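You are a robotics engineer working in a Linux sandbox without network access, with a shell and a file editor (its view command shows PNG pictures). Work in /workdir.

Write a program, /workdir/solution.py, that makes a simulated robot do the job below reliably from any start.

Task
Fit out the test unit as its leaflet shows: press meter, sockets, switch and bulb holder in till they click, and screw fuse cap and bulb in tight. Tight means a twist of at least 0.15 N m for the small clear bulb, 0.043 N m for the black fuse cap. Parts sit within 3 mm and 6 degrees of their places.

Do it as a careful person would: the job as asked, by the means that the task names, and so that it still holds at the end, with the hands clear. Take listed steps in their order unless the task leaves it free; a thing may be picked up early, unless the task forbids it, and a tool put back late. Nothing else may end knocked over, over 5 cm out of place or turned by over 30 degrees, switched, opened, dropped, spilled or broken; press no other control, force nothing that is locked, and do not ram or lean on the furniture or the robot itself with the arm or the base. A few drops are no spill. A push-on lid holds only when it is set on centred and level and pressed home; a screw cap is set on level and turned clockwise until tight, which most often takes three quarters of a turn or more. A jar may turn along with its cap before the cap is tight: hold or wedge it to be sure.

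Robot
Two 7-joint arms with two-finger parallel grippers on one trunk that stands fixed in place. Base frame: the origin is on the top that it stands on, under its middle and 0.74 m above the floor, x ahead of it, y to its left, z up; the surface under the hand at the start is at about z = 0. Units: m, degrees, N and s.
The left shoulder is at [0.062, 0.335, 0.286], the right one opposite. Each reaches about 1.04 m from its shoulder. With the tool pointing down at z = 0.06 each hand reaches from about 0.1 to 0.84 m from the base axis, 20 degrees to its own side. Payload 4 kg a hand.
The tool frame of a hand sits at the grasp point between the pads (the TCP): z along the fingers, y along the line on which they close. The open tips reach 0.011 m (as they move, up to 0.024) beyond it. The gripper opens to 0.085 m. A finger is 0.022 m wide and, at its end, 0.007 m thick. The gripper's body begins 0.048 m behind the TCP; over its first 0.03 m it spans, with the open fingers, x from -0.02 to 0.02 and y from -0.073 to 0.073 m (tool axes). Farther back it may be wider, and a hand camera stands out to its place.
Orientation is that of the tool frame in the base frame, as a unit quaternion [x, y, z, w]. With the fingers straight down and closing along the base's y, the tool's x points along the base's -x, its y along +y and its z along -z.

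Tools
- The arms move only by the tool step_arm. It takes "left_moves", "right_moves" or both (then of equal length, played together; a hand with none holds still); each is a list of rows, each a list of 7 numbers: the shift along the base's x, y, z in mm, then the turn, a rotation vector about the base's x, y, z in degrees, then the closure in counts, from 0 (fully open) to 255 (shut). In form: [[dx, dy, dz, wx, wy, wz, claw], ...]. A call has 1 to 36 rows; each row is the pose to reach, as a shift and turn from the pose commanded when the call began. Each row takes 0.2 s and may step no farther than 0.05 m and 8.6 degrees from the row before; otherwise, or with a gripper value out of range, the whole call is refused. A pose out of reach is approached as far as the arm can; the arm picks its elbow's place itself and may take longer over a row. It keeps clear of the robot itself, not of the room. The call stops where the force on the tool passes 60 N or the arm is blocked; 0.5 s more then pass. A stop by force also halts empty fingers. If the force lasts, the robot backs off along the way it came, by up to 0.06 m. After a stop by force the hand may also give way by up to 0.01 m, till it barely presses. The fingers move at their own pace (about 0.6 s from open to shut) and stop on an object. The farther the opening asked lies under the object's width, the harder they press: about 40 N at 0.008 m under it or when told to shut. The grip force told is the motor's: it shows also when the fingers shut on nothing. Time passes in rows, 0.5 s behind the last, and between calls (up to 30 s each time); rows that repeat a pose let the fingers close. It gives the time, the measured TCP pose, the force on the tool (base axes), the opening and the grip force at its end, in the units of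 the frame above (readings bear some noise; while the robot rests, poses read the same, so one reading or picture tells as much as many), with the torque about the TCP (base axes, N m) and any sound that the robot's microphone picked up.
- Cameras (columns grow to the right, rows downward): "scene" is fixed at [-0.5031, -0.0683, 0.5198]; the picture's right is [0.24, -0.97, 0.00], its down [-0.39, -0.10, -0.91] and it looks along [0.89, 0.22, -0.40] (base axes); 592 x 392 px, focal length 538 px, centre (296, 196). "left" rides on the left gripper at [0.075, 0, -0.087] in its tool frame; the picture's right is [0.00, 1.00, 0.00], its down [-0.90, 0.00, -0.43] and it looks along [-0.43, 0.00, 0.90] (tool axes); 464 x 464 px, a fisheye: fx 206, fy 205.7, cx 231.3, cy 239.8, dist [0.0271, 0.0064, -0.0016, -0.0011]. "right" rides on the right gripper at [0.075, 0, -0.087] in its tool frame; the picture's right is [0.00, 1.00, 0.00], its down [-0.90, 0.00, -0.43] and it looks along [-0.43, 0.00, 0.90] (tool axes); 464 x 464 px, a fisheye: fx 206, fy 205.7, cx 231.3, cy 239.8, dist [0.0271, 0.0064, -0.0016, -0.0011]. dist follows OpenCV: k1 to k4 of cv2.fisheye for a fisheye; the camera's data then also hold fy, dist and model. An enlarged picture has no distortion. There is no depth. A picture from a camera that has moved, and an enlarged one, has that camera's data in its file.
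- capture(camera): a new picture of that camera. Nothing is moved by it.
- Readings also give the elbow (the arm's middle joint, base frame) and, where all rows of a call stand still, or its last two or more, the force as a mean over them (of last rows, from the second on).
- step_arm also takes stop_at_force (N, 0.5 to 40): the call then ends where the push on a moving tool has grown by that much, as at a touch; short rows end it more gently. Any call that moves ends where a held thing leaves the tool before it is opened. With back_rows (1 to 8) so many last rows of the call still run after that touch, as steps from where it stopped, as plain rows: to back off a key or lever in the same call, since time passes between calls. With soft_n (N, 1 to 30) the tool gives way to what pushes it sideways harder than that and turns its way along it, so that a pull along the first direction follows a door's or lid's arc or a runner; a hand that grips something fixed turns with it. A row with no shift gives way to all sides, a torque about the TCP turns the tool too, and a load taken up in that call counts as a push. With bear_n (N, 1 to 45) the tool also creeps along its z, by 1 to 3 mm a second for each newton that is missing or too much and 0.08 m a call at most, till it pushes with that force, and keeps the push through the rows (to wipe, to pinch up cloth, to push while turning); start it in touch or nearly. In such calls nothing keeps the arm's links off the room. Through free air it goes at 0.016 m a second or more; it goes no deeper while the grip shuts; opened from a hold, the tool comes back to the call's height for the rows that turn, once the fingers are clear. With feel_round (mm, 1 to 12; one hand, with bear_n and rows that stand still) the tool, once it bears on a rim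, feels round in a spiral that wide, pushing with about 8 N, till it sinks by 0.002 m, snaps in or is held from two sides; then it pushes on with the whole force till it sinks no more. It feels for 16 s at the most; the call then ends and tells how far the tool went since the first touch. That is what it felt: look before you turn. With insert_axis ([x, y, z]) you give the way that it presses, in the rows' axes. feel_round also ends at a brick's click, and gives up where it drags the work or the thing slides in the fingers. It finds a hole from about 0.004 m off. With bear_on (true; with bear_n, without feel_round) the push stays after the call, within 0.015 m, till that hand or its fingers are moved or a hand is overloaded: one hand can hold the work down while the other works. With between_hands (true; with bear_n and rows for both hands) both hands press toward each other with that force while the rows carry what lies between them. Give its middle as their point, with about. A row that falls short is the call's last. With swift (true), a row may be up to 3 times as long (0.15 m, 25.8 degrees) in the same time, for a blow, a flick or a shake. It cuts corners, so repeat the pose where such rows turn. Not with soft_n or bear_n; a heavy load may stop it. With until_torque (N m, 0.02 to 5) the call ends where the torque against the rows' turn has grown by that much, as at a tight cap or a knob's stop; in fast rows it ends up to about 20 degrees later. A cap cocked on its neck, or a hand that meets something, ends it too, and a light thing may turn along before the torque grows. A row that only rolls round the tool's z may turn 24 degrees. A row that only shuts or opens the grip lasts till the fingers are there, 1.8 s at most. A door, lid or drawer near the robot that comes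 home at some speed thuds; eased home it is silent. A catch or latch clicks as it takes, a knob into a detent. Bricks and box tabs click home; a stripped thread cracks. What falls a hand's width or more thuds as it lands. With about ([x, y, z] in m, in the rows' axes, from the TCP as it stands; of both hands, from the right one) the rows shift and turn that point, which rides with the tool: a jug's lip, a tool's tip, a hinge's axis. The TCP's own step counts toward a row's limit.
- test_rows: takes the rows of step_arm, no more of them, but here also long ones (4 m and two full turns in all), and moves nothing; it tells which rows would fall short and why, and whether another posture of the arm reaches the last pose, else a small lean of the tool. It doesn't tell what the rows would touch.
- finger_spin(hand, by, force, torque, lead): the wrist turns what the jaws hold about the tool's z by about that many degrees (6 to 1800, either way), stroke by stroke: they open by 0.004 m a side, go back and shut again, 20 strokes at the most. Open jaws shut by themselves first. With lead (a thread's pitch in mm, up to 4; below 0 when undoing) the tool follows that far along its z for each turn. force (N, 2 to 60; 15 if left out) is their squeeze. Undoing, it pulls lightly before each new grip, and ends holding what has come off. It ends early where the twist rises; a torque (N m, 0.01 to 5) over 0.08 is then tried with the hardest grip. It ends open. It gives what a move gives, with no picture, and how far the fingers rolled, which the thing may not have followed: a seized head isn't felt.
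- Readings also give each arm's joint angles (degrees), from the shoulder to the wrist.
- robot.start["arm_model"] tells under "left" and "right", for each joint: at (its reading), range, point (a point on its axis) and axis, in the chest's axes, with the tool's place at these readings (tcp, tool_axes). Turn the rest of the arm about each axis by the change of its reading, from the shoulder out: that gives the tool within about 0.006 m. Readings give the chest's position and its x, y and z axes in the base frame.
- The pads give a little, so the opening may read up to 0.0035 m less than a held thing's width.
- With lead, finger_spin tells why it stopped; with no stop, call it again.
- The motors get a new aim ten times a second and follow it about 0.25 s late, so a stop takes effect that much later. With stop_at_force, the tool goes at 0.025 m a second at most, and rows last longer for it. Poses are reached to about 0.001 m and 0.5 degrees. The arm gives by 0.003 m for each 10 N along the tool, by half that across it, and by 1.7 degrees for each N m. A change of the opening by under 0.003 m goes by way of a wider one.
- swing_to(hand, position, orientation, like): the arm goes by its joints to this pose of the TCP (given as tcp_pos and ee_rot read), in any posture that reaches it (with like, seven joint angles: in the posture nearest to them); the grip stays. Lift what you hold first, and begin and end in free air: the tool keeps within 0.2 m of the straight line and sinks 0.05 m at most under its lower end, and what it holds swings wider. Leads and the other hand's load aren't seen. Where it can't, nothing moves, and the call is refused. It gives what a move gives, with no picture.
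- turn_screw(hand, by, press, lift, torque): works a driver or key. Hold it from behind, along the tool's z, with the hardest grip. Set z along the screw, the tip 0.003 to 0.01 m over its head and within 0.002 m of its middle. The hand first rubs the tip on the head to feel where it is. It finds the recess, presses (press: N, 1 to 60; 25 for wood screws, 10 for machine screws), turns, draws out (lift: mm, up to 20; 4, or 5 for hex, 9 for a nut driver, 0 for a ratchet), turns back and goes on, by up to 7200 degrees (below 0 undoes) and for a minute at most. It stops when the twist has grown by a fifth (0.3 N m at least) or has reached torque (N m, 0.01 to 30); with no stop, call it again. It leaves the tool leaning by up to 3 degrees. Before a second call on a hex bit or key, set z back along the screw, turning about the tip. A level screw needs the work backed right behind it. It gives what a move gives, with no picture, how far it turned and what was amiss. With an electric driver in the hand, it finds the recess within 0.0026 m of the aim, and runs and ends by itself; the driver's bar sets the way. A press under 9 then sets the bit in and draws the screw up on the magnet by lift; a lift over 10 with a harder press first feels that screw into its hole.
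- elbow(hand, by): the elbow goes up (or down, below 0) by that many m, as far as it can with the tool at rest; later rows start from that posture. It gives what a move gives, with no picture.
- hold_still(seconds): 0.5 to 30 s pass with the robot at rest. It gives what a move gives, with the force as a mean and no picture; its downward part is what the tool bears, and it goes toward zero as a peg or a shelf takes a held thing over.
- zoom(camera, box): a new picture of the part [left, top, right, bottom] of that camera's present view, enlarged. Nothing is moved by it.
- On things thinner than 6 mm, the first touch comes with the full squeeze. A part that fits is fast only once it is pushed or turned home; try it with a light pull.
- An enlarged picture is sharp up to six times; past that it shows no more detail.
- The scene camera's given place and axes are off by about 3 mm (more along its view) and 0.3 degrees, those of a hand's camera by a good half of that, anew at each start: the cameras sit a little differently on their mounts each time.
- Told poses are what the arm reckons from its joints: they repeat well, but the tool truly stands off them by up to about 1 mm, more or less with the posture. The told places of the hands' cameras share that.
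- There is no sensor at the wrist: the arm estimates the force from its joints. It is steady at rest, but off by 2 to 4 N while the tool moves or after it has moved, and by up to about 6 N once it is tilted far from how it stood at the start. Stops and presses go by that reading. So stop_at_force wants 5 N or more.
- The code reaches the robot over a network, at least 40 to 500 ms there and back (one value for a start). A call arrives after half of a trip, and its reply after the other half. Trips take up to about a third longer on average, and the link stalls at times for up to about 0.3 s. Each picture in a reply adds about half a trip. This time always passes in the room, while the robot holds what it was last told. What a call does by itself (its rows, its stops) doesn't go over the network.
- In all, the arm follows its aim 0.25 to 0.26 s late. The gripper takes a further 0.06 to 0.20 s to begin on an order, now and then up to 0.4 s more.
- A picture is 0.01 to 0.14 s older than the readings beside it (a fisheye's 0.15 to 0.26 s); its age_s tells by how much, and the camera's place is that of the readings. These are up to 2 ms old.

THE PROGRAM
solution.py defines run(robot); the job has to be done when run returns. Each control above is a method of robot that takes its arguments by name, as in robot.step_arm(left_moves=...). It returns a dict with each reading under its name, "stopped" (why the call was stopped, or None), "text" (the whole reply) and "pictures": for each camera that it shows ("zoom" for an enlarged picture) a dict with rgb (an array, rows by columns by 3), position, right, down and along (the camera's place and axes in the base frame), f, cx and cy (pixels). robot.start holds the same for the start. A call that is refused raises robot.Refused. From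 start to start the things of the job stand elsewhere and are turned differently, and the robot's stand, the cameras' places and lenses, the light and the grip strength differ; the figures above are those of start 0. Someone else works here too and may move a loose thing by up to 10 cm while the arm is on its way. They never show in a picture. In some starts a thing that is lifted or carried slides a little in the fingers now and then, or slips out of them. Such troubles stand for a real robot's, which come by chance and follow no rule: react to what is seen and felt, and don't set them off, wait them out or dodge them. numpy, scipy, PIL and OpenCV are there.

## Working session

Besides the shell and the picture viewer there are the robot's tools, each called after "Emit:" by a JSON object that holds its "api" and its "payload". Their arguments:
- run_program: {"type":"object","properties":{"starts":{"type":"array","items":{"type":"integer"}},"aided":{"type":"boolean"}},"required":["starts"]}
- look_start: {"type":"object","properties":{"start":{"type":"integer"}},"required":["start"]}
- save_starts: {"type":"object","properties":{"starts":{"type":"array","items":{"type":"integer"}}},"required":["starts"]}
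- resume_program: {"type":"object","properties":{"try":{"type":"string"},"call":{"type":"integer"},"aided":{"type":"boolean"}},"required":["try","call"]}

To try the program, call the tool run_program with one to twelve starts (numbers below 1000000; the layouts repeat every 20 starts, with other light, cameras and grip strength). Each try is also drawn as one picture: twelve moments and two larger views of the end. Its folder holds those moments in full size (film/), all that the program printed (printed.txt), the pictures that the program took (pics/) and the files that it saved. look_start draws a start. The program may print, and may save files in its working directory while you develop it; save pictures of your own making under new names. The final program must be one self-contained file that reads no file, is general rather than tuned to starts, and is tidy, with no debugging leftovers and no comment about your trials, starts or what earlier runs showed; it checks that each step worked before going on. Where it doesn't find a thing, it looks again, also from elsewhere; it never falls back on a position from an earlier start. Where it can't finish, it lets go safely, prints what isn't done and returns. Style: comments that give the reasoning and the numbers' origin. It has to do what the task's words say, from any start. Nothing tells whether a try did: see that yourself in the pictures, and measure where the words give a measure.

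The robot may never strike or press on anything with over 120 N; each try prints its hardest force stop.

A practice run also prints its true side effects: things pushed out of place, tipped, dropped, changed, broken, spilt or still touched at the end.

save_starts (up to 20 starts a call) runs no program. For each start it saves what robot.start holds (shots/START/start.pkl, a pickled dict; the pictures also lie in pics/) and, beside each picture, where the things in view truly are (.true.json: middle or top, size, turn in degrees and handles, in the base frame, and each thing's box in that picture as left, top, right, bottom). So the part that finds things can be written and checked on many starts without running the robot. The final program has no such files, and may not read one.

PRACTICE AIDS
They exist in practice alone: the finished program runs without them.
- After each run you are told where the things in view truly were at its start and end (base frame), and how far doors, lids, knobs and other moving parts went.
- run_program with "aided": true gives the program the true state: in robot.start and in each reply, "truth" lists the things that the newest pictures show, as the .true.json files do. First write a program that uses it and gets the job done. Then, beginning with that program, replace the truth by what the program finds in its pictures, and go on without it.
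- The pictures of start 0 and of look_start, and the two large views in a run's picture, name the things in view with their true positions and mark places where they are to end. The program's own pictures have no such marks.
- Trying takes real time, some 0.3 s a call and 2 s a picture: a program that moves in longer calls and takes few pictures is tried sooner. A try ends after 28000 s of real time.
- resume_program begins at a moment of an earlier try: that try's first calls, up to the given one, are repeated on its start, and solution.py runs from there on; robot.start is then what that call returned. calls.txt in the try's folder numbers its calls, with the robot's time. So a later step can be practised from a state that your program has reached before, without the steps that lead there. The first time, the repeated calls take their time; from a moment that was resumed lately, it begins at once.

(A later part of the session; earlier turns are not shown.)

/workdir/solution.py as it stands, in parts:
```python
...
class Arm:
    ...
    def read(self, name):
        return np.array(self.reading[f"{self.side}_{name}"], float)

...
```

View /workdir/view/a.png

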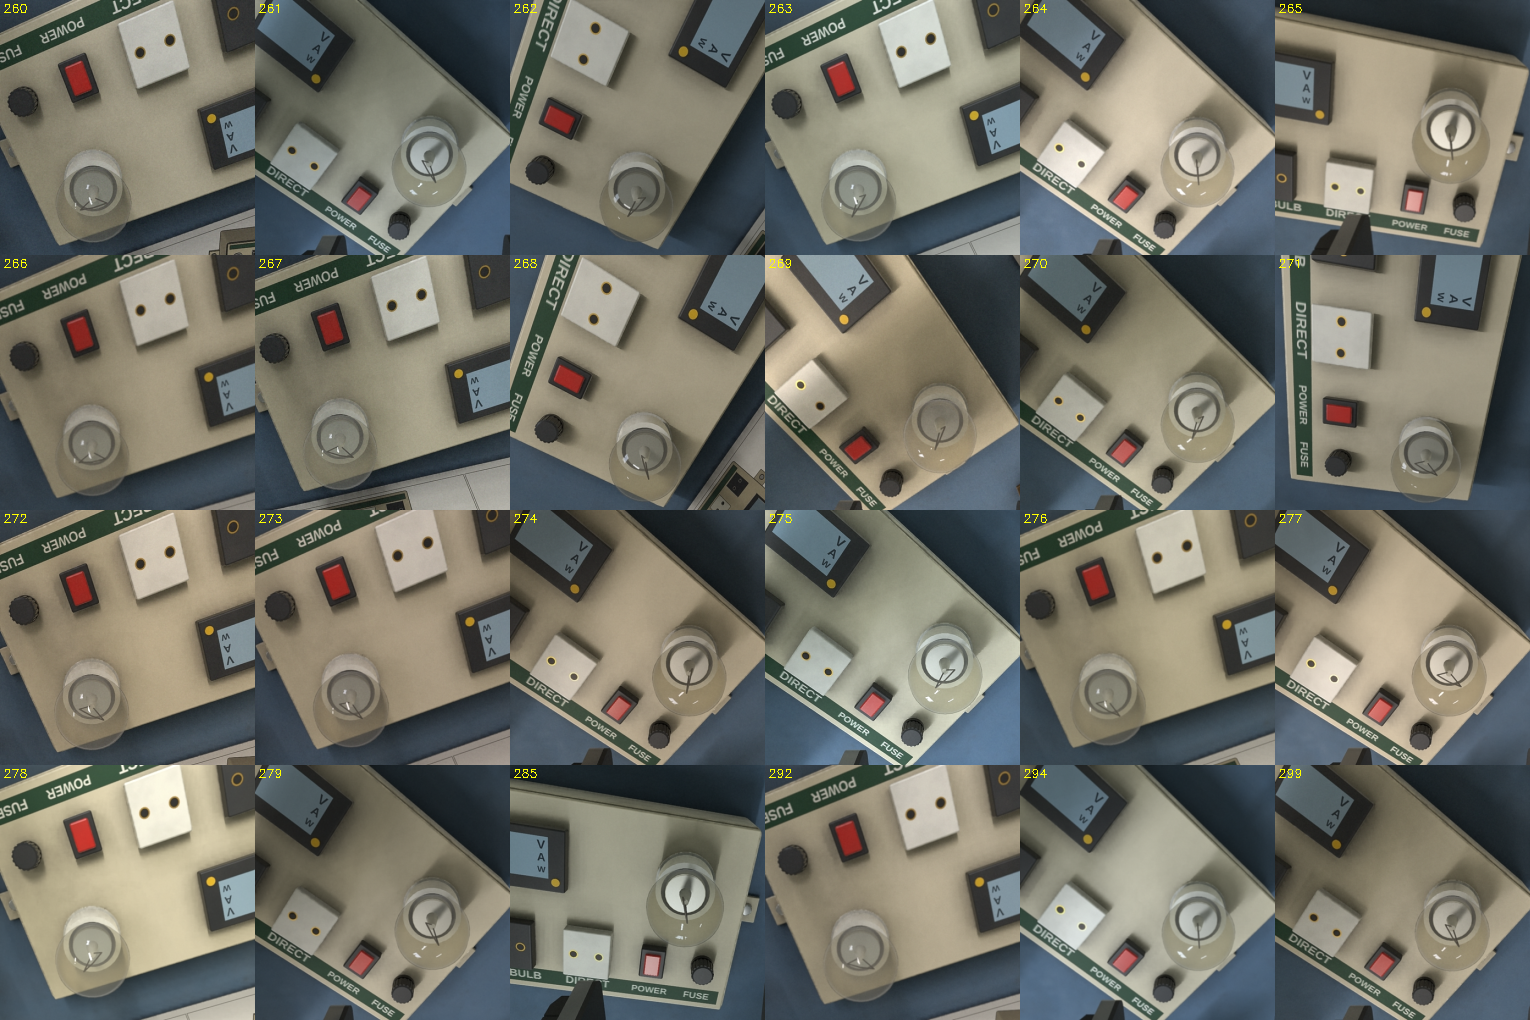

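View /workdir/view/b.png

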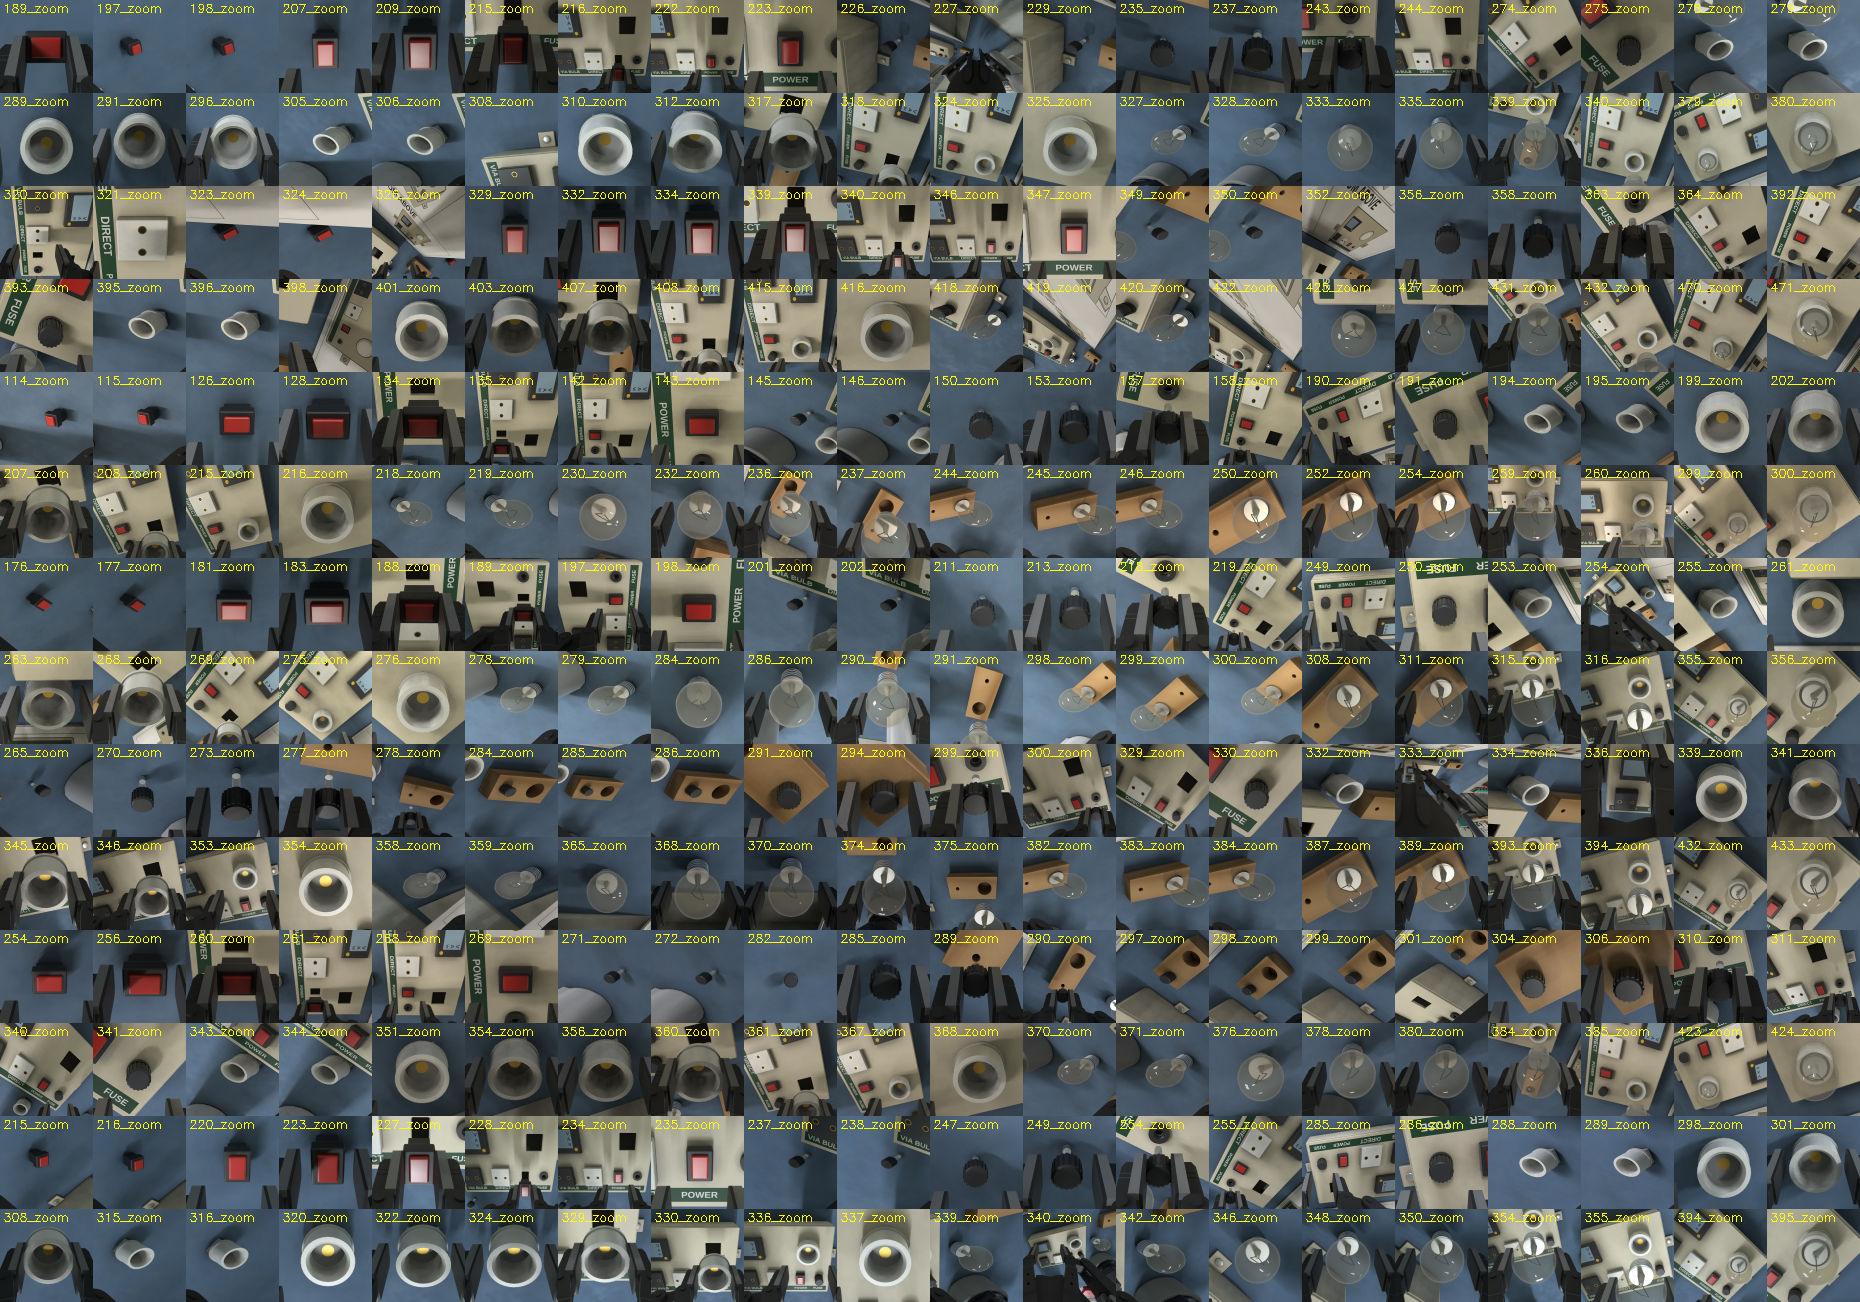

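```bash
cd /workdir && cmp solution.py dev/solution_030.py && echo identical && python3 -c "import ast,sys; ast.parse(open('solution.py').read()); print('parses')" && wc -l solution.py && grep -nE "open\(|imread|imwrite|pickle|np\.load|np\.save|truth" solution.py | head
```

```text
identical
parses
1872 solution.py
```

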